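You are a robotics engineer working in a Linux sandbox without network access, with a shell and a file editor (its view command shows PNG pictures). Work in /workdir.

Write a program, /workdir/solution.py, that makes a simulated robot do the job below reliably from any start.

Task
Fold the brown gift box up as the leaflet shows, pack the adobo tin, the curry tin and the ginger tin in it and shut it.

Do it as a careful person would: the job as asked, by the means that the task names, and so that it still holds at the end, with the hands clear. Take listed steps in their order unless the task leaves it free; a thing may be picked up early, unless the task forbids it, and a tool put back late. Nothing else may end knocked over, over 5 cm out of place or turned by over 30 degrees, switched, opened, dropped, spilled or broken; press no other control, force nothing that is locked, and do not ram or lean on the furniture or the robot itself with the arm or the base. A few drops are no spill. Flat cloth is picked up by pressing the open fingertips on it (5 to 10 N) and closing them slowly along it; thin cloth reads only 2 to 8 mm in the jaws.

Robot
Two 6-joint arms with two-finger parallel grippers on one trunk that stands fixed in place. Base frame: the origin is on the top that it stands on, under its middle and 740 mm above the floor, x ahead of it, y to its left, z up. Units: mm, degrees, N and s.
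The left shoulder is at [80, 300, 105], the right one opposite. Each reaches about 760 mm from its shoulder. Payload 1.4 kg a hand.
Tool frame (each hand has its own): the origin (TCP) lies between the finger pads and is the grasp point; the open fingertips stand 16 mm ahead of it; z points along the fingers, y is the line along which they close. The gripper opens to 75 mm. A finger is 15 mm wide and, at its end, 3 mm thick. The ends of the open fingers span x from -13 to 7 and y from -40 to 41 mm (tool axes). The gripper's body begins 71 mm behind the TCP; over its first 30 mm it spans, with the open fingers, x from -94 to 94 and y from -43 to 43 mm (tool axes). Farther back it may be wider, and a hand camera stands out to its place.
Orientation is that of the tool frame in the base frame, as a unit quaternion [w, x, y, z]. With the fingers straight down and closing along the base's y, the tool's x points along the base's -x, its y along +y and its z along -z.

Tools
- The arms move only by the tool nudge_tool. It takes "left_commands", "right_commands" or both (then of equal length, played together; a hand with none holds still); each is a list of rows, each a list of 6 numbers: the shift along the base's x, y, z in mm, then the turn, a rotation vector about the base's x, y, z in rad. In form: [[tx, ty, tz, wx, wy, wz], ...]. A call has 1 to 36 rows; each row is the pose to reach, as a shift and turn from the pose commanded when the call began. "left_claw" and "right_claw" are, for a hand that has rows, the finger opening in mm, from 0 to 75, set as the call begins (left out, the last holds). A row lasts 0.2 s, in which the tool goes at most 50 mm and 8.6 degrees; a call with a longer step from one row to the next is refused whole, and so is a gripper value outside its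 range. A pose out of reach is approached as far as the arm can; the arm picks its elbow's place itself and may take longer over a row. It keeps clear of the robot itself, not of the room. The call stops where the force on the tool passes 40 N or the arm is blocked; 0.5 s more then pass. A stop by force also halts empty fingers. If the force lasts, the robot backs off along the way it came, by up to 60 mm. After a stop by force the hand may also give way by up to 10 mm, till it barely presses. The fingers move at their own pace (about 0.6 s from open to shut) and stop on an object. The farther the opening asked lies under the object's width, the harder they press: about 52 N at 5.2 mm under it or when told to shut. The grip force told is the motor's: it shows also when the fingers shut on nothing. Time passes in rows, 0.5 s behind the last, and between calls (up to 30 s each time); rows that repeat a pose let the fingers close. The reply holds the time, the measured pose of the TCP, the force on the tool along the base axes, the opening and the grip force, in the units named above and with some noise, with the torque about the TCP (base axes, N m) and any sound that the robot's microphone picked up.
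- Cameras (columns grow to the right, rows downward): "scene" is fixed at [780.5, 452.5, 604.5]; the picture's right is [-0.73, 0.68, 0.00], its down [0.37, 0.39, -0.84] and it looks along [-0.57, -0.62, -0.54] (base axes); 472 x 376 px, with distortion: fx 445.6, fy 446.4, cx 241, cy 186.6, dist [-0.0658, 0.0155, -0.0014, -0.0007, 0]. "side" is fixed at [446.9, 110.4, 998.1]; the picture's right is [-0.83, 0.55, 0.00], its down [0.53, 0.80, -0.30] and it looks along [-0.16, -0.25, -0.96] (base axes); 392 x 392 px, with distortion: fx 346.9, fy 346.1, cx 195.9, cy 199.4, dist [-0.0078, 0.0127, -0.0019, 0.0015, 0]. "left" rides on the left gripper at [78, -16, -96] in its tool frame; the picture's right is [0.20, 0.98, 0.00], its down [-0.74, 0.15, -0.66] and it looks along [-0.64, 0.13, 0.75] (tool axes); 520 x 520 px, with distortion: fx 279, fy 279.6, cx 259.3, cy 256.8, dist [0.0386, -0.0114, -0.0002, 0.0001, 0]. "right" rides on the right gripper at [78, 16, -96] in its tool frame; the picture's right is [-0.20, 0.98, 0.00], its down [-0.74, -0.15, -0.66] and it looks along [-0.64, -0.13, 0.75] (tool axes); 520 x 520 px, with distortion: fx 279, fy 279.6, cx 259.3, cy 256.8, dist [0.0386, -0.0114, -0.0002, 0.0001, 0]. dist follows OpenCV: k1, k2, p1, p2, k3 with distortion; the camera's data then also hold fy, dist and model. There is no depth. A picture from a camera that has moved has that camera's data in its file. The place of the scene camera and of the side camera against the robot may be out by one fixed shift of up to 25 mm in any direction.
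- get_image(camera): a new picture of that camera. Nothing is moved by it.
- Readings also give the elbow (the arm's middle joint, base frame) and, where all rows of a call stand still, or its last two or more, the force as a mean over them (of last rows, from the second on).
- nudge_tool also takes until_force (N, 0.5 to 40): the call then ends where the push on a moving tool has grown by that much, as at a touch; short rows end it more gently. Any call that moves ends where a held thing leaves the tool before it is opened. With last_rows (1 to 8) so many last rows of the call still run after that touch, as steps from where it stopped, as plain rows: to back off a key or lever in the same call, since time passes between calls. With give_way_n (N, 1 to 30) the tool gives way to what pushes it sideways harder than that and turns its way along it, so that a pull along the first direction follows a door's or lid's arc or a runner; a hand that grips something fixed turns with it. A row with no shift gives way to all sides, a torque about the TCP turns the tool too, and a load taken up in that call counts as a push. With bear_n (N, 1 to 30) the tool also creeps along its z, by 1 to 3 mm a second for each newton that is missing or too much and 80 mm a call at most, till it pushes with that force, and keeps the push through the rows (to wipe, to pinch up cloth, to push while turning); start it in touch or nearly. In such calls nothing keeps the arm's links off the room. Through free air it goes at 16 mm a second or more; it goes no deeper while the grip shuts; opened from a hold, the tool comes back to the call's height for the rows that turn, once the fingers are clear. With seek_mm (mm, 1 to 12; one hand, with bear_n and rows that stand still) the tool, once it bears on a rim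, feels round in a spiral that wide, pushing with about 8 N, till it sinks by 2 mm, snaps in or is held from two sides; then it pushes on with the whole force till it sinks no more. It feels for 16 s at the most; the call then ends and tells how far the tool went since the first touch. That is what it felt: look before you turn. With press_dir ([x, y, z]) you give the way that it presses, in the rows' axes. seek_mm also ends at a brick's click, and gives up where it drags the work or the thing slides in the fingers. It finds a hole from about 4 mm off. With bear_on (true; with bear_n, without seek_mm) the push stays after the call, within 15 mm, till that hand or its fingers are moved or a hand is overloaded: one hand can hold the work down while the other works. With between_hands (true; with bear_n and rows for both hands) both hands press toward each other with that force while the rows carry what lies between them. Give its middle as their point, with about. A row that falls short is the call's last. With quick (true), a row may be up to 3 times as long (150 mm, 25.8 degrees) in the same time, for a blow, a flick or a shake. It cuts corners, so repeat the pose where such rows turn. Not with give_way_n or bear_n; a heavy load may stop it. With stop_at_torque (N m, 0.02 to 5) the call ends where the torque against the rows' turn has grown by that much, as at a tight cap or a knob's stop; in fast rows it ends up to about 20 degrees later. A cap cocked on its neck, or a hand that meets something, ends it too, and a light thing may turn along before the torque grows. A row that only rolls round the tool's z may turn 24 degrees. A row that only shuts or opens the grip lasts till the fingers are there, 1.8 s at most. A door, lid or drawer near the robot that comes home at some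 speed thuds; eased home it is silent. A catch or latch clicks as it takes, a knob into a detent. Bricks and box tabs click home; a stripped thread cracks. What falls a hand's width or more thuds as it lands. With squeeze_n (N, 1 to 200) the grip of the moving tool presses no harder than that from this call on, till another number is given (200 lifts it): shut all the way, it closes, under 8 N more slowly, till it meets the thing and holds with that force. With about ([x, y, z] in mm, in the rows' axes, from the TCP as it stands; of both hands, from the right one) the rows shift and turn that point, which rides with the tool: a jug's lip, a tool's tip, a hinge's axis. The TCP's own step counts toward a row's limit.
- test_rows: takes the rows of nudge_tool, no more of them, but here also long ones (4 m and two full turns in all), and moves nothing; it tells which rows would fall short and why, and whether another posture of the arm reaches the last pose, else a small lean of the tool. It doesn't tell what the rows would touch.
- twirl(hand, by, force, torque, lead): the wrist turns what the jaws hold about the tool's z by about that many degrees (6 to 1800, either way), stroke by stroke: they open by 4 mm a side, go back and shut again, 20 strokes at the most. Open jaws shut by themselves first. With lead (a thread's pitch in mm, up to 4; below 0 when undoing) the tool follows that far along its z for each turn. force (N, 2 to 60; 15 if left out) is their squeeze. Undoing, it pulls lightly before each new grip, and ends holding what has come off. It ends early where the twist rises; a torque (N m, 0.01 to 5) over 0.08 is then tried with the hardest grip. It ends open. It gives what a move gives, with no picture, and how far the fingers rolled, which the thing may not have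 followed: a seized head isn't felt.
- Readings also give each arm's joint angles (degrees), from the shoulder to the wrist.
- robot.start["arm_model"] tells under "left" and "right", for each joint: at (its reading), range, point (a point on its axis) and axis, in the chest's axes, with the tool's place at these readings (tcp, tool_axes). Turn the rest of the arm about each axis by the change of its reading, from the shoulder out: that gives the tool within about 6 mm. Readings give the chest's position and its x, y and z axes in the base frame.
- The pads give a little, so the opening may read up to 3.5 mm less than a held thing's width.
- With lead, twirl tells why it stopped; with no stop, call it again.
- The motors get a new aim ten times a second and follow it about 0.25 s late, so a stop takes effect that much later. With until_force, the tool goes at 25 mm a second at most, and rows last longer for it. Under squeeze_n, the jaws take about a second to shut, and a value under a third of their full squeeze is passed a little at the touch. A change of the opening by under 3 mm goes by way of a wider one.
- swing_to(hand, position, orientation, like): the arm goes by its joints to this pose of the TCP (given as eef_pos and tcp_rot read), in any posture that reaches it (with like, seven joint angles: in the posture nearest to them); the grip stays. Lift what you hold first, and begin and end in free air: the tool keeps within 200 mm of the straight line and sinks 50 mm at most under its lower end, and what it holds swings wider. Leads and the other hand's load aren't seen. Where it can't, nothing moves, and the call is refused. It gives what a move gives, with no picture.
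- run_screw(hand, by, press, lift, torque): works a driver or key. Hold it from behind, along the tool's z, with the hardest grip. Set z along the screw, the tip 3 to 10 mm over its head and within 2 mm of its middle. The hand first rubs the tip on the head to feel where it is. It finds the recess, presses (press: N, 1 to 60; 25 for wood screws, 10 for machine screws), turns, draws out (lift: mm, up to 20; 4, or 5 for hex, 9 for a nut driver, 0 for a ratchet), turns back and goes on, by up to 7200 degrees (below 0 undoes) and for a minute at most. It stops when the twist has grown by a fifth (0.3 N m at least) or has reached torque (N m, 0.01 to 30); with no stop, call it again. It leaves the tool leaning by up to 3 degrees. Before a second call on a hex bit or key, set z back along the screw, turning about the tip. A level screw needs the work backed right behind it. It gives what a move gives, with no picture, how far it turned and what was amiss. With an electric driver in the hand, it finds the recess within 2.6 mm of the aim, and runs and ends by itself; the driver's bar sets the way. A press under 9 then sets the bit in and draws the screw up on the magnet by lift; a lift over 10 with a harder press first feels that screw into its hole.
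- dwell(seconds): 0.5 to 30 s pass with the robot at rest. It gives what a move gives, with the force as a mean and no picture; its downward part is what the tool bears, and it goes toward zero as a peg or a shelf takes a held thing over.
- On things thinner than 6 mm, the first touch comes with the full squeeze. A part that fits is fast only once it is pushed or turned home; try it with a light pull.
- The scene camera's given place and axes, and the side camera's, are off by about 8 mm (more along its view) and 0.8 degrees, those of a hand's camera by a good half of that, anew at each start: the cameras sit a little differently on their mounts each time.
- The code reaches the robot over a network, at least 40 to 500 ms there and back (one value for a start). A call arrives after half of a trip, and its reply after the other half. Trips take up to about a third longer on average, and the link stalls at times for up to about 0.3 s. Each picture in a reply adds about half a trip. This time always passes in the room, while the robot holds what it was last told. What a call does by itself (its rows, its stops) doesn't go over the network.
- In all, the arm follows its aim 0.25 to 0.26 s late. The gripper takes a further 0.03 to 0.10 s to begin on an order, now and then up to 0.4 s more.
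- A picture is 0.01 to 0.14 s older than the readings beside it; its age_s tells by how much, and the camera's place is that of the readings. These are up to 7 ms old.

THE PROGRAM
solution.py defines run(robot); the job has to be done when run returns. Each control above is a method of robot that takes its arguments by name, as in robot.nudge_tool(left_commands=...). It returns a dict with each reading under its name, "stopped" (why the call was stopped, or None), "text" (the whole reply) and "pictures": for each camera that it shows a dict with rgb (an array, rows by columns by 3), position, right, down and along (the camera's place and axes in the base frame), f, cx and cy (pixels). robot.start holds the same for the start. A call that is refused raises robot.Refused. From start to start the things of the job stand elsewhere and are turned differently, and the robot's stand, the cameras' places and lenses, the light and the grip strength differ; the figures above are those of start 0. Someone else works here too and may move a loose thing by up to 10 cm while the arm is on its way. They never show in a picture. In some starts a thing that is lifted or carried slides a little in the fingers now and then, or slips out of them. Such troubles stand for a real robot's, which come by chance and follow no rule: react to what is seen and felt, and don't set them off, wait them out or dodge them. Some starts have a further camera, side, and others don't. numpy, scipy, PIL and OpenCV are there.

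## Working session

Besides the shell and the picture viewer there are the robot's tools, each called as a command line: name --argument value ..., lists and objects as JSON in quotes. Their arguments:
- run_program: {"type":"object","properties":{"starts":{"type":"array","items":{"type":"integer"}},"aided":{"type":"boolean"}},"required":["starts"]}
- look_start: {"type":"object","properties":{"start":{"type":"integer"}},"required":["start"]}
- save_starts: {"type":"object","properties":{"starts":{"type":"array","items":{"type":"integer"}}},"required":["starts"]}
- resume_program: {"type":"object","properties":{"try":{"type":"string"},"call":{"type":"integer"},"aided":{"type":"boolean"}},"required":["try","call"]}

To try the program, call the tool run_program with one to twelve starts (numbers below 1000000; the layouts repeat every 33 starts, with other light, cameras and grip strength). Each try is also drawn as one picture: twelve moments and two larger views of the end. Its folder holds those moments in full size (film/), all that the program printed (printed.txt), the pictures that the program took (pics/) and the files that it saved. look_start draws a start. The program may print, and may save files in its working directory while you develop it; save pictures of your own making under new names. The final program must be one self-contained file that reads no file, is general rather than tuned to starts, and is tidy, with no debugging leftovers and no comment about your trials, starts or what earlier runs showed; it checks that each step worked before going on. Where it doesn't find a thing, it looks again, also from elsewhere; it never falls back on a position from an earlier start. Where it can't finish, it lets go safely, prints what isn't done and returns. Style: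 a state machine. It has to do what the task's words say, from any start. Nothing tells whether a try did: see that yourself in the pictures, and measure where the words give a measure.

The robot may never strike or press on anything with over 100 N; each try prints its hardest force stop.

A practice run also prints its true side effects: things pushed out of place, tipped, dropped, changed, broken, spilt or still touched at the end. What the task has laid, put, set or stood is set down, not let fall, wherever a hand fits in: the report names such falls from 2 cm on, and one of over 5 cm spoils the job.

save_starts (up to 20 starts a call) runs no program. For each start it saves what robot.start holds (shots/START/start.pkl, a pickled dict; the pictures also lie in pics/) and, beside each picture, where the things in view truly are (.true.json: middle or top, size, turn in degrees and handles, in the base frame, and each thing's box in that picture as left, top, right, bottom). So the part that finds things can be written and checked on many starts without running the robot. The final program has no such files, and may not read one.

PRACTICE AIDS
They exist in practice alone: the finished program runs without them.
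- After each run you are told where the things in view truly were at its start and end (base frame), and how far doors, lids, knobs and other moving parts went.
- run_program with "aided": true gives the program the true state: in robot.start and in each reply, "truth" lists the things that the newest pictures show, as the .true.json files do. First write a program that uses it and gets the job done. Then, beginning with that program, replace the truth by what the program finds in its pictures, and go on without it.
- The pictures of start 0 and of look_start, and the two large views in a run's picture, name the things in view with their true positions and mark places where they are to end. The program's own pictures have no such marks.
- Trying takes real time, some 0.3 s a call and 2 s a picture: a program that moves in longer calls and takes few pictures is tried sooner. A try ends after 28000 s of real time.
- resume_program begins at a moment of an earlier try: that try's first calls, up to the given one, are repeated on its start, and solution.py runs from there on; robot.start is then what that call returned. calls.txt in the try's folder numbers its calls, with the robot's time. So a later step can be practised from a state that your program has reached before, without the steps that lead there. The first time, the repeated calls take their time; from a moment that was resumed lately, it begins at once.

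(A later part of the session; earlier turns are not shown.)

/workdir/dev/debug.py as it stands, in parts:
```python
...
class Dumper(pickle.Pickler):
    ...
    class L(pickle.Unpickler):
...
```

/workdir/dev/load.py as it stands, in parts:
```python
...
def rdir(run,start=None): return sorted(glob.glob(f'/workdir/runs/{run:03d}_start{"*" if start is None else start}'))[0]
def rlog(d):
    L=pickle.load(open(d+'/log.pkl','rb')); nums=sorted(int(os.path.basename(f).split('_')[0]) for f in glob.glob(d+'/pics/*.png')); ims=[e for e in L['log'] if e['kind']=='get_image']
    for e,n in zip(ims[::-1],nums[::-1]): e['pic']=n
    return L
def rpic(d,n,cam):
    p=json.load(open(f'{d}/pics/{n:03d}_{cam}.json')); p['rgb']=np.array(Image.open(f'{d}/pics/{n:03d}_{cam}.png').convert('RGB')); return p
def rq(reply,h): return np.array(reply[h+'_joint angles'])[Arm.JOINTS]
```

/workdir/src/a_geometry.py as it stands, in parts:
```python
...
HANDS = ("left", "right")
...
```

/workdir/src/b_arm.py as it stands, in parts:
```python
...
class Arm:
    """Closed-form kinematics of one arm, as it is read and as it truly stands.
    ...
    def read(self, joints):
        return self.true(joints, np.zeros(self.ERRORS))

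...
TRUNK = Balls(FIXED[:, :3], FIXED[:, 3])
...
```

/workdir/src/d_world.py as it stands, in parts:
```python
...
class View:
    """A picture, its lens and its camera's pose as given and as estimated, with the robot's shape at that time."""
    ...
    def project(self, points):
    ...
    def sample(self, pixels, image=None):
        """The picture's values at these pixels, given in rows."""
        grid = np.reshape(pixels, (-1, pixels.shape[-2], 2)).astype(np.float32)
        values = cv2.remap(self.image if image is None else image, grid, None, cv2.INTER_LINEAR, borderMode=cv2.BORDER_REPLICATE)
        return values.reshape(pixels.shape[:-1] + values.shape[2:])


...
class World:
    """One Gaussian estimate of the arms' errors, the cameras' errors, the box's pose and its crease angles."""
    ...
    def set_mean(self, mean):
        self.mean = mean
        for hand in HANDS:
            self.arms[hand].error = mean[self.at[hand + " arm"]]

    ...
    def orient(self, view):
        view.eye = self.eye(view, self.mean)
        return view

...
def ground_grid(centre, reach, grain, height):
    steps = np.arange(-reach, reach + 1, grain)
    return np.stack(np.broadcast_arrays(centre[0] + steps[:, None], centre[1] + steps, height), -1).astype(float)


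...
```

```bash
cd /workdir && cat src/d_world.py
```

```text
# ------------------------------------------------------------------------------------------------------------- seeing

def ramp(values, low, high):
    return np.clip((values - low) / (high - low), 0, 1)


def balanced(rgb):
    """The picture, smoothed and with its colour cast taken out: a good part of any picture shows grey things."""
    image = cv2.GaussianBlur(np.asarray(rgb, np.float32), (0, 0), 0.7)
    logs = np.log(image[::3, ::3].reshape(-1, 3) + 8)
    logs = logs[(logs[:, 1] > np.log(45)) & (logs.max(1) < np.log(245))]
    if len(logs) < 100:
        return image
    greys = logs[np.argsort(logs[:, 0] - logs[:, 2])[len(logs) // 12:len(logs) // 3]]
    cast = np.median(greys - greys.mean(1, keepdims=True), axis=0)
    return image * np.exp(-np.clip(cast, -0.15, 0.15)).astype(np.float32)


def warmth(colours):
    """How surely colours are those of card or wood, and not of the grey table or the robot."""
    red, green, blue = np.moveaxis(colours + 8, -1, 0)
    return ramp(np.log(red / blue), 0.12, 0.26) * ramp(np.log(green / blue), 0.03, 0.11) * ramp(red, 35, 60)


def cardness(colours):
    """How surely colours are those of lit card, which is yellower than the floor."""
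    red, green, blue = np.moveaxis(colours + 8, -1, 0)
    return warmth(colours) * ramp(0.9 * np.log(green / blue) - np.log(red / green), -0.05, 0.03)


class View:
    """A picture, its lens and its camera's pose as given and as estimated, with the robot's shape at that time."""

    def __init__(self, camera, picture, joints, robot):
        self.camera, self.joints, self.robot = camera, joints, robot
        self.image = balanced(picture["rgb"])
        axes = np.column_stack([picture["right"], picture["down"], picture["along"]])
        self.given = self.eye = Aim(np.array(picture["position"], float), Rotation.from_matrix(axes).as_matrix())
        self.matrix = np.array([[picture["f"], 0, picture["cx"]], [0, picture.get("fy", picture["f"]), picture["cy"]], [0, 0, 1.0]])
        self.dist = np.array(picture.get("dist", np.zeros(5)), float)

    def imagined(self, arm, joints, robot):
        """The view that this hand's camera would have at other joint readings."""
        other, now, then = copy.copy(self), arm.read(self.joints), arm.read(joints)
        other.joints, other.robot = joints, robot
        other.given = self.given.turned(then.axes @ now.axes.T, now.place).shifted(then.place - now.place)
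        return other

    def depths(self, points):
        return (points - self.eye.place) @ self.eye.axes[:, 2]

    def project(self, points):
        local = (points - self.eye.place) @ self.eye.axes
        x, y = np.moveaxis(local[..., :2] / np.maximum(local[..., 2:], 1), -1, 0)
        square = np.minimum(x * x + y * y, 2)
        k1, k2, p1, p2, k3 = self.dist
        gain = 1 + square * (k1 + square * (k2 + square * k3))
        bent = np.stack([x * gain + 2 * p1 * x * y + p2 * (square + 2 * x * x), y * gain + 2 * p2 * x * y + p1 * (square + 2 * y * y)], -1)
        return bent * np.diag(self.matrix)[:2] + self.matrix[:2, 2]

    def on_plane(self, pixels, height):
        flat = cv2.undistortPoints(np.reshape(pixels, (-1, 1, 2)).astype(float), self.matrix, self.dist)[:, 0]
        rays = np.c_[flat, np.ones(len(flat))] @ self.eye.axes.T
        return self.eye.place + rays * ((height - self.eye.place[2]) / np.minimum(rays[:, 2:], -1e-3))

    def frames(self, points, border=4):
        pixels = self.project(points)
        return (self.depths(points) > 30) & (pixels > border).all(-1) & (pixels < np.array(self.image.shape[1::-1]) - border).all(-1)

    def shows(self, points):
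        """Whether points are in the picture and not behind the robot."""
        rays = np.reshape(points - self.eye.place, (-1, 3))
        toward = self.robot.centres - self.eye.place
        along = unit(rays) @ toward.T
        covered = (along > 0) & (along < norm(rays)[:, None] + self.robot.radii) & (norm(toward) ** 2 - along ** 2 < self.robot.radii ** 2)
        return self.frames(points) & ~covered.any(1).reshape(points.shape[:-1])

    def uncovered(self):
        """An image that is 1 where the robot does not hide the table."""
        height, width = self.image.shape[:2]
        grid = np.mgrid[4:height:8, 4:width:8][::-1].transpose(1, 2, 0)
        return cv2.resize(self.shows(self.on_plane(grid, 0)).reshape(grid.shape[:2]).astype(np.float32), (width, height))

    def sample(self, pixels, image=None):
        """The picture's values at these pixels, given in rows."""
        grid = np.reshape(pixels, (-1, pixels.shape[-2], 2)).astype(np.float32)
        values = cv2.remap(self.image if image is None else image, grid, None, cv2.INTER_LINEAR, borderMode=cv2.BORDER_REPLICATE)
        return values.reshape(pixels.shape[:-1] + values.shape[2:])


class Outline:
    """The points of the box's rims that should show as edges in a view."""

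    def __init__(self, view, box, panels=None):
        eye = view.eye.place
        chosen = np.flatnonzero(np.isin(RIM_PANEL, RIM_PANEL if panels is None else panels))
        upper = box.local(eye)[RIM_PANEL[chosen], 0, 2] > 0
        points = box.points(RIM_PANEL[chosen], np.c_[RIM[chosen], CARD * upper])
        shown = view.shows(points)
        chosen, points = chosen[shown], points[shown]
        turns = box.turns[RIM_PANEL[chosen]]
        outward = np.einsum("nij,nj->ni", turns[..., :2], RIM_NORMAL[chosen])
        along = np.cross(turns[..., 2], outward)
        aside = np.cross(along, unit(points - eye))
        aside *= np.sign((aside * outward).sum(1))[:, None]
        millimetres = view.depths(points) / view.matrix[0, 0]
        stride = unit(aside) * (2.5 + 1.5 * millimetres)[:, None]
        inside, beyond = (box.hits(eye, points + sign * stride).min(0) for sign in (-1, 1))
        near = 5 + (norm(stride) + 2) / np.maximum(abs((unit(points - eye) * turns[..., 2]).sum(1)), 0.1)
        keep = (abs(inside) < near) & (beyond > near) & (norm(aside) > 0.3)
        self.points, self.millimetres, self.free = points[keep], millimetres[keep], np.isinf(beyond[keep])
        self.panels, self.edges = RIM_PANEL[chosen][keep], RIM_EDGE[chosen][keep]
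        self.pixels = view.project(self.points)
        self.normals = unit(view.project(self.points + along[keep]) - self.pixels)[:, ::-1] * [1, -1]
        self.normals *= np.sign(((view.project(self.points + stride[keep]) - self.pixels) * self.normals).sum(1))[:, None]
        self.slopes = ((view.project(self.points[:, None] + np.eye(3)) - self.pixels[:, None]) * self.normals[:, None]).sum(-1)
        self.noise = np.hypot(0.45, 0.6 / self.millimetres)
        self.shares = np.where(self.free, 1, 0.4) * np.minimum(1, 3 / np.bincount(self.edges)[self.edges])

    def candidates(self, view, reach, count=4):
        """The offsets in pixels and the weights of the likeliest card edges on each point's normal."""
        steps = np.arange(-reach - 3, reach + 4)
        tangents = self.normals[:, None, ::-1] * [1, -1]
        grid = self.pixels[:, None] + self.normals[:, None] * steps[:, None]
        before, middle, after = (view.sample(grid + shift * tangents) for shift in (-1.5, 0, 1.5))
        colours = (before + middle + after) / 3
        across = norm(colours[:, 2:] - colours[:, :-2]) / 2
        contrast = (across - norm(after - before)[:, 1:-1] / 3) / (norm(colours[:, 1:-1]) + 40)
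        left, centre, right = across[:, 1:-3], across[:, 2:-2], across[:, 3:-1]
        warm = warmth(colours)
        weights = ((centre > left) & (centre >= right)) * ramp(contrast[:, 2:-2], 0.012, 0.07) * warm[:, :-6]
        weights *= np.where(self.free[:, None], 1 - 0.6 * warm[:, 6:], 0.6)
        offsets = steps[3:-3] + (left - right) / np.minimum(2 * (left + right - 2 * centre), -1e-6)
        best = np.argsort(-weights, axis=1)[:, :count]
        return np.take_along_axis(np.clip(offsets, -reach, reach), best, 1), np.take_along_axis(weights, best, 1)

    def likelihoods(self, view):
        """How well each point lies on an edge, from 0 to 1."""
        offsets, weights = self.candidates(view, 6)
        return (ramp(weights, 0, 0.3) * np.exp(-(offsets / (1 + 2 * self.noise[:, None])) ** 2)).max(1)

    def evidence(self, view):
        """Counts the points that lie on an edge against those that don't."""
        return (self.likelihoods(view) - 0.35) @ (np.where(self.free, 1, 0.6) / np.maximum(self.millimetres, 1)) if len(self.points) else 0


def best_alignment(effects, offsets, weights, outline, starts, blurs):
    """Finds the standard normal variables whose effects bring most points onto edges, from several starts."""
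    variables = starts
    for blur in blurs:
        noise = np.hypot(outline.noise, blur)
        misses = offsets - (variables @ effects.T)[..., None]
        fits = weights * np.exp(-0.5 * (misses / (1.5 * noise[:, None])) ** 2)
        total = fits.sum(-1) + 0.03
        trust = fits.sum(-1) / total * outline.shares / noise ** 2
        targets = (fits * offsets).sum(-1) / (total - 0.03 + 1e-9)
        scores = np.log(total) @ np.sqrt(outline.shares) - 0.5 * (variables ** 2).sum(1)
        weighted = np.swapaxes(effects * trust[..., None], 1, 2)
        variables = np.linalg.solve(weighted @ effects + np.eye(effects.shape[1]), weighted @ targets[..., None])[..., 0]
    best = scores.argmax()
    return variables[best], trust[best]


class World:
    """One Gaussian estimate of the arms' errors, the cameras' errors, the box's pose and its crease angles."""
    ARM_USUAL = [0, 0, 0, 0, 0, 0, 6, 0, -1.5, 0, -0.8, 0, 0, 0, 0.5, 0.27, 0.4, 0.4]
    ARM_SPREAD = [1.4, 1.4, 1.4, 2, 2, 2, 3.5, 3.5, 2, 0.3, 0.3, 0.7, 0.7, 1, 0.12, 0.12, 0.12, 0.12]
    PARTS = {"left arm": ARM_SPREAD, "right arm": ARM_SPREAD,
             "left": [5] * 3 + [0.4] * 3, "right": [5] * 3 + [0.4] * 3,
             "scene": [16] * 3 + [0.9] * 3, "side": [16] * 3 + [0.9] * 3,
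             "shake": [0.6] * 3 + [0.12] * 3,
             "pose": [0, 0, 0, 0.1, 0.02, 0.02], "creases": [0.2] * len(NAMES)}

    def __init__(self, arms):
        self.arms = arms
        spread = np.concatenate(list(self.PARTS.values()))
        ends = np.cumsum([len(part) for part in self.PARTS.values()])
        self.at = {name: np.arange(end - len(part), end) for (name, part), end in zip(self.PARTS.items(), ends)}
        self.covariance = np.diag(spread ** 2)
        self.set_mean(np.r_[self.ARM_USUAL, self.ARM_USUAL, np.zeros(len(spread) - 2 * Arm.ERRORS)])
        self.random = np.random.default_rng(0)

    def set_mean(self, mean):
        self.mean = mean
        for hand in HANDS:
            self.arms[hand].error = mean[self.at[hand + " arm"]]

    def reset(self, indices, values, spreads):
        self.mean[indices] = values
        self.covariance[indices] = self.covariance[:, indices] = 0
        self.covariance[indices, indices] = np.square(spreads)

    @property
    def pose(self):
        return self.mean[self.at["pose"][:3]]

    def box(self):
        return Box(self.mean[self.at["pose"]], self.mean[self.at["creases"]])

    def angle(self, name):
        return self.mean[self.creases(name)[0]]

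    def creases(self, *names):
        return self.at["creases"][np.array([NAMES.index(name) for name in names], int)]

    def expect_pose(self, pose, spread, rocking=0.3):
        """The box is now near this pose, to so many millimetres; it may stand off level by so many degrees."""
        self.reset(self.at["pose"], [*pose, 0, 0, 0], [spread, spread, 0.4 * spread, 1.2 * rocking, rocking, rocking])

    def expect_angles(self, angles, spread):
        self.reset(self.creases(*angles), list(angles.values()), [spread] * len(angles))

    def eye(self, view, mean):
        """The camera's true pose for these values."""
        error, eye = mean[self.at[view.camera]], view.given
        if view.camera not in HANDS:
            return Aim(eye.place + error[:3], turn(error[3:]) @ eye.axes)
        arm, error = self.arms[view.camera], error + mean[self.at["shake"]]
        read, true = arm.read(view.joints), arm.true(view.joints, mean[self.at[view.camera + " arm"]])
        return Aim(true.place + true.axes @ ((eye.place - read.place) @ read.axes + error[:3]),
                   true.axes @ turn(error[3:]) @ read.axes.T @ eye.axes)

    def orient(self, view):
        view.eye = self.eye(view, self.mean)
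        return view

    def eye_motions(self, view):
        """The shift and the turn in radians of the camera for a unit change of each value."""
        motions, eye = np.zeros((6, len(self.mean))), self.eye(view, self.mean)
        parts = [view.camera] + ([view.camera + " arm", "shake"] if view.camera in HANDS else [])
        for index in np.concatenate([self.at[part] for part in parts]):
            moved = self.eye(view, self.mean + 0.1 * (np.arange(len(self.mean)) == index))
            motions[:, index] = np.r_[moved.place - eye.place, np.radians(turn_between(eye.axes, moved.axes))] / 0.1
        return motions

    def effects(self, view, outline, eye_motions):
        """How far each point of an outline moves along its normal for a unit change of each value."""
        effects = -np.c_[outline.slopes, np.cross(outline.points - view.eye.place, outline.slopes)] @ eye_motions
        own = np.r_[self.at["pose"], self.at["creases"]]
        effects[:, own] = np.einsum("nvi,ni->nv", self.box().motions(outline.panels, outline.points), outline.slopes)
        return effects

    def root(self):
        values, vectors = np.linalg.eigh(self.covariance)
        return vectors * np.sqrt(np.maximum(values, 0))

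    def correct(self, view, least=0.45):
        """Fits the box's outline to a picture and keeps the result if it is good; gives the share of points that fit."""
        self.reset(self.at["shake"], 0, self.PARTS["shake"])
        prior, root, eye_motions = self.mean.copy(), self.root(), self.eye_motions(view)
        variables = np.zeros(len(prior))
        for starts, widest in ((48, 70), (6, 12), (1, 5)):
            outline = Outline(self.orient(view), self.box())
            if outline.free.sum() < 8:
                self.set_mean(prior)
                return None
            effects = self.effects(view, outline, eye_motions) @ root
            basis = np.linalg.svd(effects, full_matrices=False)[2][:24].T
            reach = int(min(widest, 4 + 2.5 * np.percentile(norm(effects), 90)))
            offsets, weights = outline.candidates(view, reach)
            guesses = variables @ basis + self.random.normal(size=(starts, basis.shape[1])) * np.linspace(0, reach > 12 or 0.3, starts)[:, None]
            found, trust = best_alignment(effects @ basis, offsets + (effects @ variables)[:, None], weights, outline, guesses,
                                          np.r_[np.geomspace(reach / 4, 0.3, 8), 0, 0])
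            variables = basis @ found
            self.set_mean(prior + root @ variables)
        outline = Outline(self.orient(view), self.box())
        fit = outline.likelihoods(view)[outline.free].mean() if outline.free.any() else 0
        if fit < least:
            self.set_mean(prior)
        else:
            self.covariance = root @ np.linalg.solve(effects.T @ (effects * trust[:, None]) + np.eye(len(prior)), root.T)
        return fit

    def measure(self, effects, misses, noise):
        gain = np.linalg.solve(effects @ self.covariance @ effects.T + noise ** 2 * np.eye(len(misses)), effects @ self.covariance).T
        self.set_mean(self.mean + gain @ misses)
        self.covariance = self.covariance - gain @ effects @ self.covariance

    def search(self, views, centre, spread):
        """The pose within a spread of a centre at which the box best covers what looks like card in the views."""
        box, home, probes = self.box(), Frame(self.pose), []
        inner, outer = box.rim(-8)[::3], box.rim(14)[::3]
        for view in map(self.orient, views):
            beside = outer[np.isinf(box.hits(view.eye.place, outer, 6).min(0))]
            points = home.inside(np.vstack([inner, beside]))
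            signs = np.r_[np.full(len(inner), 1 / len(inner)), np.full(len(beside), -1 / len(beside))]
            probes.append((view, points, signs, (cardness(view.image) - 0.5) * view.uncovered()))
        poses = centre + self.random.uniform(-1, 1, (5000, 3)) * spread
        for scatter in (14, 9, 5, 3, 0):
            frames, scores = Frame(poses), 0
            for view, points, signs, image in probes:
                moved = frames.points(points)
                scores = scores + (view.sample(view.project(moved), image) * view.frames(moved)) @ signs
            best = poses[np.argsort(-scores)[:25]]
            poses = np.vstack([best, np.repeat(best, 20, 0) + self.random.normal(size=(500, 3)) * [1, 1, 0.35] * scatter])
        return best[0]

    def scan(self, views, name, angles):
        """The evidence in these views for each of these angles of a crease."""
        moved, creases = np.flatnonzero(MOVED_BY[:, NAMES.index(name)]), self.mean[self.at["creases"]]
        boxes = [Box(self.mean[self.at["pose"]], np.where(np.array(NAMES) == name, angle, creases)) for angle in angles]
        return np.sum([[Outline(view, box, moved).evidence(view) for box in boxes] for view in map(self.orient, views)], axis=0)

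    def read_creases(self, views, expected):
        """Sets creases to the angles that the views show, else to the expected ones; gives those that they don't show."""
        unseen = []
        for name in sorted(expected, key=NAMES.index):
            angles = np.arange(-55 if name.endswith(("ear", "wing", "lid", "flap")) else -5, 116, 2.5)
            evidence = self.scan(views, name, angles)
            scores = evidence - np.minimum(((angles - expected[name]) / 10) ** 2, 4)
            best = scores.argmax()
            if evidence[best] > 3 and scores[best] > scores[abs(angles - angles[best]) > 12].max() + 2:
                self.expect_angles({name: angles[best]}, 2.5)
            else:
                self.expect_angles({name: expected[name]}, 8)
                unseen.append(name)
        return unseen

    def track(self, views, spread, rocking, shapes=()):
        """Finds the box in these views: near its last pose and shape, or farther off or in another shape if that fits clearly better."""
        mean, covariance, last, outcomes = self.mean, self.covariance, self.pose, []

        def suppose(shape):
            self.set_mean(mean.copy())
            self.covariance = covariance.copy()
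            self.expect_angles(shape, 8)

        def judge(pose, width, handicap):
            self.expect_pose(pose, width, rocking)
            for view in views:
                self.correct(view)
            evidence = sum(Outline(self.orient(view), self.box()).evidence(view) for view in views)
            outcomes.append((evidence - handicap, self.mean, self.covariance))

        for shape in ({}, *shapes):
            suppose(shape)
            elsewhere = self.search(views, last, (130, 130, 35))
            judge(last, spread, 3 * bool(shape))
            if norm((elsewhere - self.pose) * [1, 1, 2]) > 14:
                suppose(shape)
                judge(elsewhere, 12, 8)
        _, mean, self.covariance = max(outcomes, key=lambda outcome: outcome[0])
        self.set_mean(mean)

    def sight_fingertips(self, views):
        """Finds the open fingertips in a hand's pictures, which tells how its camera sits; gives whether they were found."""
        view = self.orient(views[-1])
        lit = np.max([(seen.image[..., 0] - seen.image[..., 2]) for seen in views], axis=0)
        tips = np.array([[6, -39, 16], [6, 39, 16]])
        found = []
        for column, row in view.project(self.on_tool(view, tips)).astype(int):
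            patch = lit[max(row - 45, 0):row + 60, max(column - 50, 0):column + 50]
            ground = np.median(patch[:12])
            _, blobs = cv2.connectedComponents((patch < 0.55 * ground).astype(np.uint8))
            finger = blobs == np.bincount(blobs[-1], blobs[-1] > 0).argmax()
            top = finger.any(1).argmax()
            if ground < 30 or top < 4:
                return False
            found.append([np.nonzero(finger[top:top + 2])[1].mean() + max(column - 50, 0), top - 0.5 + max(row - 45, 0)])
        self.reset(self.at["shake"], 0, self.PARTS["shake"])
        points, mount = self.on_tool(self.orient(view), tips), self.at[view.camera]
        slopes = np.swapaxes(view.project(points[:, None] + np.eye(3)) - view.project(points)[:, None], 1, 2).reshape(4, 3)
        effects = np.zeros((4, len(self.mean)))
        effects[:, mount] = -np.c_[slopes, np.cross(np.repeat(points, 2, 0) - view.eye.place, slopes)] @ self.eye_motions(view)[:, mount]
        self.measure(effects, (found - view.project(points)).ravel(), 1.0)
        return True

    def gain(self, view, parts):
        """How much a picture from this view would tell about these values."""
        outline = Outline(self.orient(view), self.box())
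        if outline.free.sum() < 25:
            return 0
        effects = self.effects(view, outline, self.eye_motions(view)) * (np.sqrt(outline.shares) / outline.noise)[:, None]
        root = self.root()
        after = root @ np.linalg.solve(root.T @ effects.T @ effects @ root + np.eye(len(root)), root.T)
        before, after = (np.linalg.slogdet(c[np.ix_(parts, parts)] + 0.01 * np.eye(len(parts)))[1] for c in (self.covariance, after))
        return before - after

    def on_tool(self, view, points):
        tool = self.arms[view.camera].true(view.joints)
        return tool.place + points @ tool.axes.T


TINS = {"adobo tin": (135, 35), "curry tin": (17, 12), "ginger tin": (268, 32)}
TIN_RADIUS, TIN_HEIGHT, BOARD_HEIGHT = 25.5, 18, 8
TIN_GAPS = (42, 56)


def ground_grid(centre, reach, grain, height):
    steps = np.arange(-reach, reach + 1, grain)
    return np.stack(np.broadcast_arrays(centre[0] + steps[:, None], centre[1] + steps, height), -1).astype(float)


def tin_likeness(colours, name, glare):
    """How surely colours have the hue of this tin, if glare has paled them by this factor."""
    hue, saturation, value = np.moveaxis(cv2.cvtColor(colours, cv2.COLOR_RGB2HSV), -1, 0)
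    wanted, tolerance = TINS[name]
    least = 0.55 if wanted < 60 else 0.2
    strong = ramp(saturation * glare, least - 0.1, least + 0.05) * ramp(value, 25 * glare, 45 * glare)
    return ramp(-abs(wrapped(hue - wanted)), -tolerance, -0.7 * tolerance) * strong


def find_tin(views, name, centre, reach, grain, floor=BOARD_HEIGHT, edge=None, glare=1):
    """The middle of the tin that stands on a floor of this height within reach of a centre, or None."""
    grid = ground_grid(centre, reach + 45, grain, floor + 0.6 * TIN_HEIGHT)
    away = norm(ground_grid((0, 0), 45 // grain * grain, grain, 0))
    disc, ring = ((part / part.sum()).astype(np.float32) for part in (away < TIN_RADIUS - 3, abs(away - 40) < 4))
    allowed = (norm(grid[..., :2] - centre[:2]) < reach) & (edge.overhang(grid) < -10 if edge else True)
    best, place = 0.22, None
    for view in views:
        shown = view.shows(grid).astype(np.float32)
        colours = view.sample(view.project(grid))
        alike = (tin_likeness(colours, name, glare) * shown).astype(np.float32)
        around = np.maximum(alike, (warmth(colours) * shown).astype(np.float32) * (floor > CARD))
        scores = (cv2.filter2D(alike, -1, disc) - cv2.filter2D(around, -1, ring)) * allowed
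        peak = np.unravel_index(scores.argmax(), scores.shape)
        if scores[peak] > best:
            blob = grid[(alike > 0.4) & (norm(grid - grid[peak]) < 38)][:, :2].astype(np.float32)
            hull = cv2.moments(cv2.convexHull(blob))
            best, place = scores[peak], np.array([hull["m10"] / hull["m00"], hull["m01"] / hull["m00"], floor + TIN_HEIGHT / 2])
    return place


class TableEdge(NamedTuple):
    """The table's front edge: the direction off the table, and how far out in that direction it lies."""
    outward: np.ndarray
    distance: float

    @property
    def heading(self):
        return math.degrees(math.atan2(self.outward[1], self.outward[0]))

    def overhang(self, points):
        return points @ self.outward - self.distance

    @staticmethod
    def find(views, box):
        """The longest straight border near the box that has grey table inside and wooden floor outside, or None."""
        grid, points, slopes = ground_grid(box.centre, 480, 3, 0), [], []
        for view in views:
            clear = view.shows(grid) & (norm(grid - view.eye.place) < 2.6 * view.eye.place[2])
            clear[clear] = np.isinf(box.hits(view.eye.place, grid[clear], 12).min(0))
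            warm = warmth(view.sample(view.project(grid))).astype(np.float32)
            slope = np.stack([cv2.Sobel(warm, -1, 0, 1), cv2.Sobel(warm, -1, 1, 0), 0 * warm], -1)
            border = (norm(slope) > 2) & (cv2.erode(clear.astype(np.uint8), np.ones((5, 5))) > 0)
            border &= ((view.eye.place - grid) * unit(slope)).sum(-1) < 0.2 * view.eye.place[2]
            points.append(grid[border])
            slopes.append(unit(slope[border]))
        points, slopes = np.vstack(points), np.vstack(slopes)
        most, best = 0, None
        for outward in turn_about(2, np.arange(-55, 56.0))[..., 0]:
            facing = points[slopes @ outward > 0.9]
            for distance in np.unique(np.round(facing @ outward / 4)) * 4:
                on = facing[abs(facing @ outward - distance) < 5]
                length = len(np.unique(np.round(on @ np.cross(UP, outward) / 10))) * 10
                score = length * np.exp(-abs(distance - box.centre @ outward) / 300)
                if score > most and length >= 150 and distance > box.centre @ outward:
                    most, best = score, (on, outward)
        if best is None:
            return None
        on, rough = best
        outward = np.cross(np.linalg.svd(on - on.mean(0), full_matrices=False)[2][0], UP)
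        outward *= np.sign(outward @ rough)
        return TableEdge(outward, on.mean(0) @ outward)
```

```bash
cd /workdir && cat src/g_worker.py; cat tmp/pp.py; cat dev/load.py
```

```text
# ------------------------------------------------------------------------------------------------------------ working

class Need(NamedTuple):
    """Aims that a hand has to reach from one side of the box."""
    hand: str
    aims: list
    side: int = 0


class Worker:
    """Looks at the table, gets the hands about on it and moves the box to where they can work on it.

    The near arm is the one on whose side the box is worked on, and the far arm is the other.
    """
    BASE_CORNERS = np.array([(f, u, 0) for f in (-64, 64) for u in (-103, 103)], float)
    BOARD_BALLS = np.array([(f, u, -18) for f in (-25, 25) for u in np.linspace(-115, 115, 8)])

    def __init__(self, robot):
        self.body = Body(robot)
        self.world = World(self.body.arms)
        self.random = np.random.default_rng(1)
        self.views = {camera: View(camera, picture, self.body.joints(camera) if camera in HANDS else None, self.body.shape(camera))
                      for camera, picture in robot.start["pictures"].items()}
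        self.fixed = [camera for camera in ("side", "scene") if camera in self.views]
        self.tins, self.board, self.edge = {}, None, None
        self.near, self.far, self.holders = "right", "left", []

    def look(self, *cameras):
        """Takes pictures and corrects the estimate with them; gives how well the best one fits."""
        for camera in cameras:
            self.views[camera] = self.body.picture(camera)
        return max(self.world.correct(self.views[camera]) or 0 for camera in cameras)

    def things(self, board=True):
        centres = np.vstack([*self.tins.values(), *(self.board.points(self.BOARD_BALLS) if board and self.board else ()), (0, 0, -99)])
        return Balls(centres, np.full(len(centres), 28.0))

    def planner(self, hand, gap=None, load=None, board=True):
        across = np.r_[self.things().centres[:, 1], -SIDE[self.near] * 490, -SIDE[self.far] * 320]
        bounds = np.array([(-110, across.min() - 130), (900, across.max() + 130)])
        return Planner(self.body, hand, self.world.box(), self.things(board), bounds, max(self.body.gap(hand), gap or 0), load)

    def follow(self, hand, corners, claw):
        """Goes along a way; where the hand sets out from close by something, the fingers move only at the end."""
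        cramped = claw is not None and self.planner(hand, claw).clearance(self.body.joints(hand)) < 12
        self.body.follow(hand, corners, None if cramped else claw)
        if cramped:
            self.body.grip(hand, claw, hold=0)

    def travel(self, hand, aim, claw=None, margin=25, load=None):
        self.follow(hand, self.planner(hand, claw, load).way(self.body.arms[hand].reach(aim), margin, self.random), claw)

    def park(self, hand):
        """Takes a hand to its own side, out of the other's way."""
        spots = [(x, y, z) for z in (130, 170) for y in ((470, 400, 330) if hand == self.near else (330, 300)) for x in (290, 240)]
        for x, y, z in spots:
            place = np.array([x, -SIDE[hand] * y, z], float)
            aim = Aim.of(place, -UP, self.body.arms[hand].foot - place)
            if self.planner(hand).clearance(self.body.arms[hand].solve(aim)[0]) > 25:
                break
        if norm(self.body.aim(hand).place - aim.place) > 20:
            self.travel(hand, aim)

    def viewpoints(self, hand, targets, distances, margin):
        """Free and reachable joint readings at which a hand's camera faces one of these points."""
        count = 1500
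        tilt, heading, roll = self.random.uniform([0, 0, 0], [65, 360, 360], (count, 3)).T
        axes = turn_about(2, heading) @ turn_about(1, 180 - tilt) @ turn_about(2, roll)
        distance = self.random.uniform(*distances, count)
        seen = np.c_[78 - 0.26 * distance, np.zeros(count), 0.97 * distance - 96]
        places = targets[self.random.integers(len(targets), size=count)] - np.einsum("nij,nj->ni", axes, seen)
        joints, room = self.body.arms[hand].solve(Aim(places, axes))
        joints = joints[room > 8]
        return joints[self.planner(hand, 75).clearance(joints) > margin] if len(joints) else joints

    def visit(self, hand, choices, worth, margin):
        """Goes to the best of these viewpoints to which there is a way; gives whether there was one."""
        for best in np.argsort(worth)[::-1][:4]:
            try:
                corners = self.planner(hand, 75).way(choices[best], margin, self.random)
            except Trouble:
                continue
            self.follow(hand, corners, 75)
            return True
        return False

    def effort(self, hand, joints):
        return norm((joints - self.body.joints(hand)) * Planner.LEVERS)

    def inspect(self, hand, parts, margin=35):
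        """Takes a picture from the viewpoint that tells most about these values; gives how well it fits."""
        choices = self.viewpoints(hand, self.world.box().rim(), (190, 340), margin)[:45]
        worth = [self.world.gain(self.views[hand].imagined(self.body.arms[hand], joints, self.body.shape(hand, joints)), parts)
                 - 0.002 * self.effort(hand, joints) for joints in choices]
        return self.look(hand) if self.visit(hand, choices, worth, margin) else 0

    def locate(self, *hands, spread=6, rocking=0.3, creases=None):
        """Finds the box again and measures these creases, given with their expected angles; these hands take a close look."""
        creases = creases or {}
        self.world.expect_angles(creases, 8)
        views = [self.body.picture(camera) for camera in self.fixed]
        self.world.track(views, spread, rocking)
        for hand in hands:
            self.inspect(hand, np.r_[self.world.at["pose"], self.world.at["creases"]])
            views.append(self.views[hand])
        unseen = self.world.read_creases(views, creases)
        for hand in (hands * 2)[:2]:
            if unseen:
                self.inspect(hand, self.world.creases(*unseen))
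                views.append(self.views[hand])
                unseen = self.world.read_creases(views, {name: creases[name] for name in unseen})
        if creases:
            self.world.correct(views[-1])

    def view_of(self, hand, target, margin=45):
        """A picture of a spot on the table, taken by a hand from a viewpoint near by."""
        choices = self.viewpoints(hand, np.array([target]), (220, 360), margin)
        steepness = -self.body.arms[hand].true(choices).axes[:, 2] @ [-0.64, 0, 0.75]
        self.visit(hand, choices, steepness - 0.0005 * self.effort(hand, choices), margin)
        return self.world.orient(self.body.picture(hand))

    def frame(self, hand, side=0):
        return Frame(self.world.pose, side or SIDE[hand])

    def perform(self, hand, gesture, side=0):
        frame = self.frame(hand, side)
        for stroke in gesture:
            self.body.move(hand, *map(frame.place, stroke.aims), mm=stroke.mm, claw=stroke.claw, hold=stroke.hold)
            self.body.wait(stroke.wait)

    def make_room(self, hand, gesture, side):
        """Parks the other hand if it is idle and stands in the way of a gesture."""
        joints = np.array([self.body.arms[hand].reach(self.frame(hand, side).place(aim)) for aim in aims_of(gesture)])
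        if OTHER[hand] not in self.holders and self.body.balls(hand, joints, 75).gap_to(self.body.balls(OTHER[hand])).min() < 45:
            self.park(OTHER[hand])

    def approach(self, hand, gesture, side=0, load=None):
        """Goes through free air to where a gesture begins, and makes sure from there that the box is still in its place."""
        self.make_room(hand, gesture, side)
        for _ in range(3):
            before = self.world.pose
            self.travel(hand, self.frame(hand, side).place(gesture[0].aims[0]), gesture[0].claw, load=load)
            if not self.holders:
                self.locate(spread=1.5, rocking=0.1)
            if not load:
                self.look(hand)
            if norm((self.world.pose - before) * [1, 1, 2]) < 15:
                return
        raise Trouble("the box does not stay in its place")

    def do(self, hand, gesture, side=0):
        self.approach(hand, gesture, side)
        self.perform(hand, gesture, side)

    def check_grip(self, hand, what, least=0.8, most=5.0):
        if not least < self.body.gap(hand) < most:
            raise Trouble(f"the {hand} hand has not got {what}")

    def take(self, hand, gesture, what, least=0.8, most=5.0, side=0):
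        self.do(hand, gesture, side)
        self.holders.append(hand)
        self.check_grip(hand, what, least, most)

    def detour(self, hand, held, station):
        """A pose to pass through on the way to a station, so that the box keeps clear of things and the hand within its reach."""
        now = self.world.pose
        scatter = np.minimum(norm((station - now) * [1, 1, 3]) / 2, 90) * np.array([1, 1, 0.35])
        aside = self.random.uniform(-1, 1, (120, 3)) * scatter * (np.arange(120)[:, None] > 0)
        vias = (now + station) / 2 + aside
        ways = np.concatenate([np.linspace(now, vias, 6)[1:], np.linspace(vias, station, 5)[1:-1]])
        floors = np.minimum([self.floor_room(poses) for poses in ways], 30)
        reach = np.minimum(self.station_rooms(vias, [Need(hand, [held], 1)], 30), 15).min(0)
        return vias[(floors.min(0) + floors.mean(0) + 2 * reach - norm(aside * [1, 1, 2]) / 10).argmax()]

    def carry(self, hand, *stations, moment=0):
        """Slides the box through these poses by the grip that a hand has on it."""
        held = Frame(self.world.pose).local(self.body.aim(hand)).shifted(2 * UP).pushing(-1.5 * UP, moment * UP)
        stations = stations if len(stations) > 1 else (self.detour(hand, held, *stations), *stations)
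        self.body.move(hand, *(Frame(station).place(held) for station in stations), mm=15, degrees=6)
        self.world.expect_pose(stations[-1], 10, 1.5)
        self.check_grip(hand, "the box any more", 0.8, 14)

    def seat(self, hand, push):
        """Presses the box down on the table by the grip that a hand has on it, and keeps up this push."""
        aim = self.body.aim(hand)
        self.body.move(hand, aim.shifted(-8 * UP).pushing(-16 * UP))
        self.body.move(hand, aim.shifted((self.body.pose(hand).place[2] + 2 - aim.place[2]) * UP).pushing(-push * UP), hold=1)

    def leave(self, hand):
        self.holders = [holder for holder in self.holders if holder != hand]

    def release(self, hand, claw=40, back=70, aside=(0, 0, 0)):
        self.leave(hand)
        self.body.relax(hand)
        self.body.grip(hand, claw, hold=0, squeeze_n=200)
        for share in (1, 0.7, 0.4):
            clear = self.body.aim(hand).backed(back * share)
            try:
                return self.body.move(hand, clear, clear.shifted(np.multiply(aside, share)), hold=1)
            except Stopped:
                return None
            except Trouble:
                continue

    def let_go(self, hands):
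        """Frees hands from whatever they may hold or touch; the one that has held the box longest goes last."""
        for hand in sorted(hands, key=lambda hand: (self.holders + [hand]).index(hand), reverse=True):
            if hand in self.holders or self.planner(hand).clearance(self.body.joints(hand)) < 25:
                self.release(hand, min(75, self.body.gap(hand) + 30), 95 if hand in self.holders else 60, 15 * UP)

    def mirrored(self, pose):
        """A pose that is given for work on the robot's right, taken to the side where the work is."""
        x, y, yaw = pose
        return np.array([x, y, yaw] if self.near == "right" else [x, -y, 180 - yaw], float)

    def rooms(self, poses, needs):
        """For each pose of the box, the room that is left to the arms' limits and to the things around."""
        rooms = []
        for hand, aims, side in needs:
            frames, planner = Frame(poses, side or SIDE[hand]), self.planner(hand)
            for aim in map(frames.place, aims):
                joints, room = self.body.arms[hand].solve(aim)
                rooms += [2.5 * room, planner.fixed_clearance(self.body.balls(hand, joints, 40)) + 8]
                if norm(aim.force).max() > 7:
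                    command = self.body.strained(hand, joints, aim.force, aim.moment)
                    rooms.append(trunk_clearance(self.body.balls(hand, command, 40)) + 12)
        return rooms

    def floor_room(self, poses):
        """For each pose of the box, its distance from the board, the tins and what may stand behind the robot."""
        rims = Frame(poses).points(self.frame("right").inside(self.world.box().rim()[::6]))
        return np.minimum(Balls(rims, np.zeros(rims.shape[1])).gap_to(self.things()), rims[..., 0].min(-1) + 50)

    def station_rooms(self, poses, needs, jut):
        support = jut - self.edge.overhang(Frame(poses).points(self.BASE_CORNERS)).max(-1)
        return [self.floor_room(poses), support + 25, *self.rooms(poses, needs)]

    def station(self, wish, needs, freedom=(90, 160, 22), overhang=None, sweep=(0,), jut=-8, stay=False):
        """The pose near a wished one that suits these needs best, and the room that it leaves.

        An overhang (point, least, most) keeps a point of the box so far beyond the table's edge.  With a sweep, the box is
        to be turned by each of those angles as well.  The base's corners may jut out over the edge by so much.  The box
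        may be allowed to stay where it is if that is good enough.
        """
        now = self.world.pose
        if stay and np.min(self.station_rooms(now[None], needs, jut)) > 14:
            return now, 14
        best = wish = np.array([wish[0], wish[1], now[2] + wrapped(wish[2] - now[2])])
        for count, share in ((160, 1), (70, 0.4), (50, 0.15)):
            poses = best + self.random.uniform(-1, 1, (count, 3)) * freedom * share * (np.arange(count)[:, None] > 0)
            if overhang:
                beyond = self.edge.overhang(Frame(poses).point(overhang[0]))
                poses[:, :2] -= np.outer(beyond - np.clip(beyond, *overhang[1:]), self.edge.outward[:2])
            rooms = [self.floor_room(now + (poses - now) * part) + 30 * (1 - part) for part in (0.35, 0.7)]
            rooms = np.minimum(rooms + [room for angle in sweep for room in self.station_rooms(poses + [0, 0, angle], needs, jut)], 25)
            scores = rooms.min(0) + rooms.mean(0) - norm((poses - wish) * [1, 1, 3]) / 25
            best = poses[scores.argmax()]
        return best, rooms.min(0)[scores.argmax()]
"""pp.py run start n1 n2 ... : sheet of pictures (by picture number), cropped about the box for fixed cameras"""
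exec(open('dev/load.py').read())
run,s=int(sys.argv[1]),int(sys.argv[2]); d=rdir(run,s); L=rlog(d); S=L['start']
arms={h:Arm(S['arm_model'][h],np.array(S['chest position'])) for h in HANDS}; w=World(arms)
ims=[];labs=[]
for a in sys.argv[3:]:
    e=[e for e in L['log'] if e['n']>=int(a) and e['kind']=='get_image'][0]; cam=e['args']['camera']; p=rpic(d,e['pic'],cam); im=p['rgb'][...,::-1]
    if cam not in HANDS:
        w.set_mean(e['mean']); v=w.orient(View(cam,p,None,TRUNK)); c=v.project(np.r_[w.pose[:2],30]); r=int(260*p['f']/v.depths(np.r_[w.pose[:2],30]))
        im=np.pad(im,((300,300),(300,300),(0,0)))[int(c[1])+300-r:int(c[1])+300+r,int(c[0])+300-r:int(c[0])+300+r]
    ims.append(cv2.resize(im,(500,500),interpolation=cv2.INTER_CUBIC)); labs.append(f'{a} {cam}')
sheet(ims,min(3,len(ims)),int(os.environ.get('W',450)),labs)
import sys,os,pickle,json,glob,time
for _f in sorted(glob.glob('/workdir/src/*.py')): exec(compile(open(_f).read(),_f,'exec'))
np.set_printoptions(suppress=True,precision=1,linewidth=180)
from PIL import Image
def shot(s): return pickle.load(open(f'/workdir/shots/{s}/start.pkl','rb'))
def truth(s):
    th={}
    for f in glob.glob(f'/workdir/shots/{s}/pics/*.true.json'):
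        for t in json.load(open(f))['things']: th[t['name']]=t
    return th
def rundir(run): return sorted(glob.glob('/workdir/runs/*'))[run] if run<0 else glob.glob(f'/workdir/runs/{run:03d}_*')[0]
def runpic(run,name):
    d=rundir(run); p=json.load(open(f'{d}/pics/{name}.json')); p['rgb']=np.array(Image.open(f'{d}/pics/{name}.png').convert('RGB')); return p
def runlog(run): return pickle.load(open(rundir(run)+'/log.pkl','rb'))
def drawn(world,view,scale=1,box=None):
    im=cv2.resize(np.clip(view.image,0,255).astype(np.uint8)[...,::-1],None,fx=scale,fy=scale,interpolation=cv2.INTER_CUBIC).copy()
    o=Outline(world.orient(view),box or world.box())
    if len(o.points):
        for p,l,f in zip(o.pixels,o.likelihoods(view),o.free):
            cv2.circle(im,tuple(((p+.5)*scale*4-2).round().astype(int)),5,((0,200,0) if f else (255,160,0)) if l>.4 else (0,0,255),-1,cv2.LINE_AA,2)
    return im
def sheet(ims,cols,w=400,labels=None,name='a'):
    ims=[cv2.resize(i,(w,int(w*i.shape[0]/i.shape[1])),interpolation=cv2.INTER_AREA) for i in ims]; h=max(i.shape[0] for i in ims)
    for i,l in zip(ims,labels or []): cv2.putText(i,str(l),(4,16),0,.55,(0,0,255),2)
    ims=[np.pad(i,((0,h-i.shape[0]),(0,0),(0,0))) for i in ims]
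    while len(ims)%cols: ims.append(ims[0]*0)
    cv2.imwrite(f'/workdir/tmp/{name}.png',np.vstack([np.hstack(ims[i:i+cols]) for i in range(0,len(ims),cols)]))
def startviews(S):
    arms={h:Arm(S['arm_model'][h],np.array(S['chest position'])) for h in HANDS}; w=World(arms)
    q={h:np.array(S[h+'_joint angles'])[Arm.JOINTS] for h in HANDS}; views={}
    for c,p in S['pictures'].items():
        balls=TRUNK.joined(*[arm_balls(arms[h],h,q[h],75).part(GRIPPER if h==c else slice(None)) for h in HANDS])
        views[c]=View(c,p,q.get(c),balls)
    return w,views
def rdir(run,start=None): return sorted(glob.glob(f'/workdir/runs/{run:03d}_start{"*" if start is None else start}'))[0]
def rlog(d):
    L=pickle.load(open(d+'/log.pkl','rb')); nums=sorted(int(os.path.basename(f).split('_')[0]) for f in glob.glob(d+'/pics/*.png')); ims=[e for e in L['log'] if e['kind']=='get_image']
    for e,n in zip(ims[::-1],nums[::-1]): e['pic']=n
    return L
def rpic(d,n,cam):
    p=json.load(open(f'{d}/pics/{n:03d}_{cam}.json')); p['rgb']=np.array(Image.open(f'{d}/pics/{n:03d}_{cam}.png').convert('RGB')); return p
def rq(reply,h): return np.array(reply[h+'_joint angles'])[Arm.JOINTS]
```

```bash
cd /workdir && python3 - <<'E'
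exec(open('dev/load.py').read())
d=rdir(96,64);L=rlog(d)
for e in L['log']:
    if 295<=e['n']<=326: print(e['n'],e['kind'],e['args'].get('camera','') if isinstance(e['args'],dict) else '', e.get('pic',''))
E
python3 tmp/pp.py 96 64 304 306 308 310 312 314
```

```text
295 nudge_tool  
296 nudge_tool  
297 get_image side 335
298 get_image scene 336
299 nudge_tool  
300 nudge_tool  
301 nudge_tool  
302 nudge_tool  
303 get_image left 341
304 nudge_tool  
305 get_image side 343
306 get_image scene 344
307 get_image side 345
308 get_image scene 346
309 nudge_tool  
310 get_image left 348
311 nudge_tool  
312 get_image left 350
313 nudge_tool  
314 get_image left 352
315 nudge_tool  
316 get_image right 354
317 nudge_tool  
318 nudge_tool  
319 get_image left 357
320 get_image right 358
321 nudge_tool  
322 get_image left 360
323 nudge_tool  
324 get_image right 363
325 nudge_tool  
326 get_image side 365
```

View /workdir/tmp/a.png

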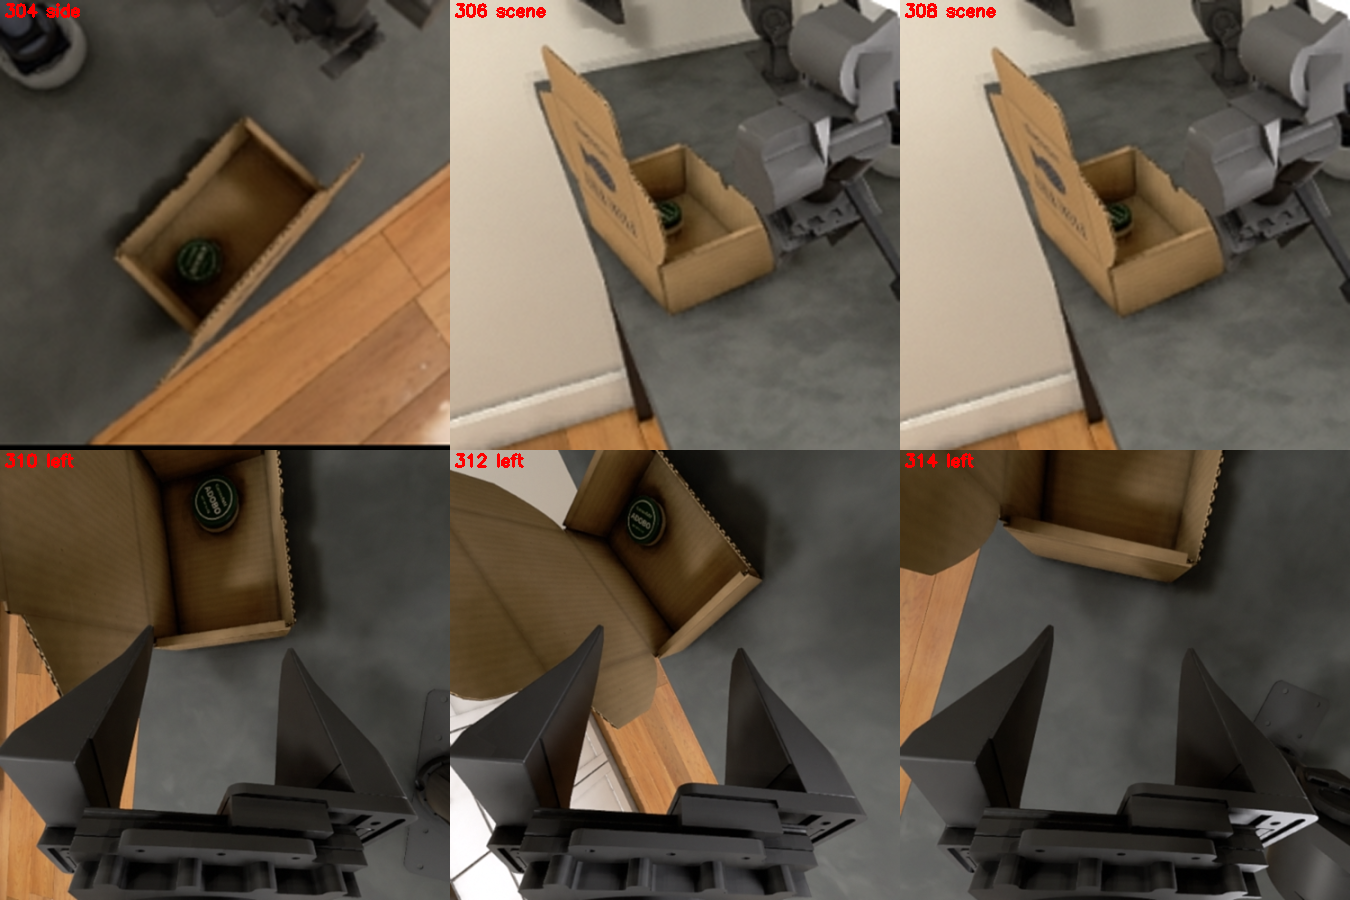

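```bash
cd /workdir && cat tmp/q5.py; python3 - <<'E'
exec(open('dev/load.py').read())
d=rdir(96,64);L=rlog(d);S=L['start']
arms={h:Arm(S['arm_model'][h],np.array(S['chest position'])) for h in HANDS}; w=World(arms)
print(L['log'][303].keys())
for n in (303,305,310,312):
    e=[e for e in L['log'] if e['n']==n][0]; cam=e['args']['camera']; p=rpic(d,e['pic'],cam)
    w.set_mean(e['mean'])
    q=None
    if cam in HANDS:
        r=[x for x in L['log'] if x['n']<=n and x['kind']!='get_image'][-1]['reply']; q=rq(r,cam)
    v=w.orient(View(cam,p,q,TRUNK))
    g=ground_grid((336+3,19-3),16,2,20); c=v.sample(v.project(g)).reshape(-1,1,3)
    hsv=cv2.cvtColor(c,cv2.COLOR_RGB2HSV).reshape(-1,3)
    print(n,cam,'hsv pct',np.percentile(hsv*[1,100,1],[10,30,50,70,90],axis=0).T.round().tolist(), 'rgb',np.median(c,axis=0))
E
```

```text
exec(open('dev/load.py').read())
import re
for d in sorted(sum((glob.glob(f'runs/{int(r):03d}_*') for r in sys.argv[1:]),[])):
    L=rlog(d); S=L['start']; st=[(int(a),b) for a,b in re.findall(r'== (\d+) (\w+)',open(d+'/notes.txt').read())]
    arms={h:Arm(S['arm_model'][h],np.array(S['chest position'])) for h in HANDS}; w=World(arms); last=None; out=[]; TT={}
    for e in L['log']:
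        if e['kind']!='get_image': last=e['reply']
        TT.update({t['name']:t for t in e['reply'].get('truth') or []})
        if e['kind']=='get_image' and e['args']['camera']=='left' and [b for a,b in st if a<e['n']][-1]=='fetch_tin':
            w.set_mean(e['mean']); q=rq(last,'left'); tip=arms['left'].true(q).tip
            v=w.orient(View('left',rpic(d,e['pic'],'left'),q,TRUNK.joined(arm_balls(arms['left'],'left',q,75).part(GRIPPER))))
            near=min(TINS,key=lambda n:norm(np.array(TT[n]['centre'])[:2]-tip[:2])); c=np.array(TT[near]['centre'])
            if norm(c[:2]-tip[:2])>30 or len(out)>11: continue
            t=f"{near[0]}{tip[2]:.0f}:"
            for g in (1,2,3.5):
                r=find_tin([v],near,c,150,2,CARD,None,g); p=r if r is None else find_tin([v],near,r,20,1.5,8,None,g)
                t+=' -' if p is None else f" {(p-c)[0]:.0f},{(p-c)[1]:.0f}"
            for n in TINS:
                if n!=near:
                    for g in (2,3.5):
                        r=find_tin([v],n,c,150,2,CARD,None,g)
                        if r is not None and norm(r[:2]-TT[n]['centre'][:2])>25: t+=f" FALSE{n[0]}{g}"
            out.append(t)
    print(d[5:],' | '.join(out))
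dict_keys(['n', 'kind', 'args', 'reply', 'sent', 'mean', 'cov'])
303 left hsv pct [[53.0, 72.0, 88.0, 107.0, 118.0], [17.0, 28.0, 48.0, 75.0, 80.0], [9.0, 11.0, 18.0, 39.0, 67.0]] rgb [[14.1 17.8  9.5]]
305 side hsv pct [[75.0, 80.0, 84.0, 90.0, 94.0], [31.0, 42.0, 48.0, 56.0, 66.0], [18.0, 22.0, 27.0, 33.0, 43.0]] rgb [[22.3 26.5 14.2]]
310 left hsv pct [[53.0, 74.0, 88.0, 100.0, 114.0], [21.0, 33.0, 51.0, 74.0, 84.0], [9.0, 11.0, 20.0, 35.0, 58.0]] rgb [[15.1 19.5  9.5]]
312 left hsv pct [[56.0, 74.0, 87.0, 99.0, 111.0], [24.0, 36.0, 50.0, 73.0, 84.0], [9.0, 12.0, 22.0, 36.0, 55.0]] rgb [[17.3 21.8 11.3]]
```

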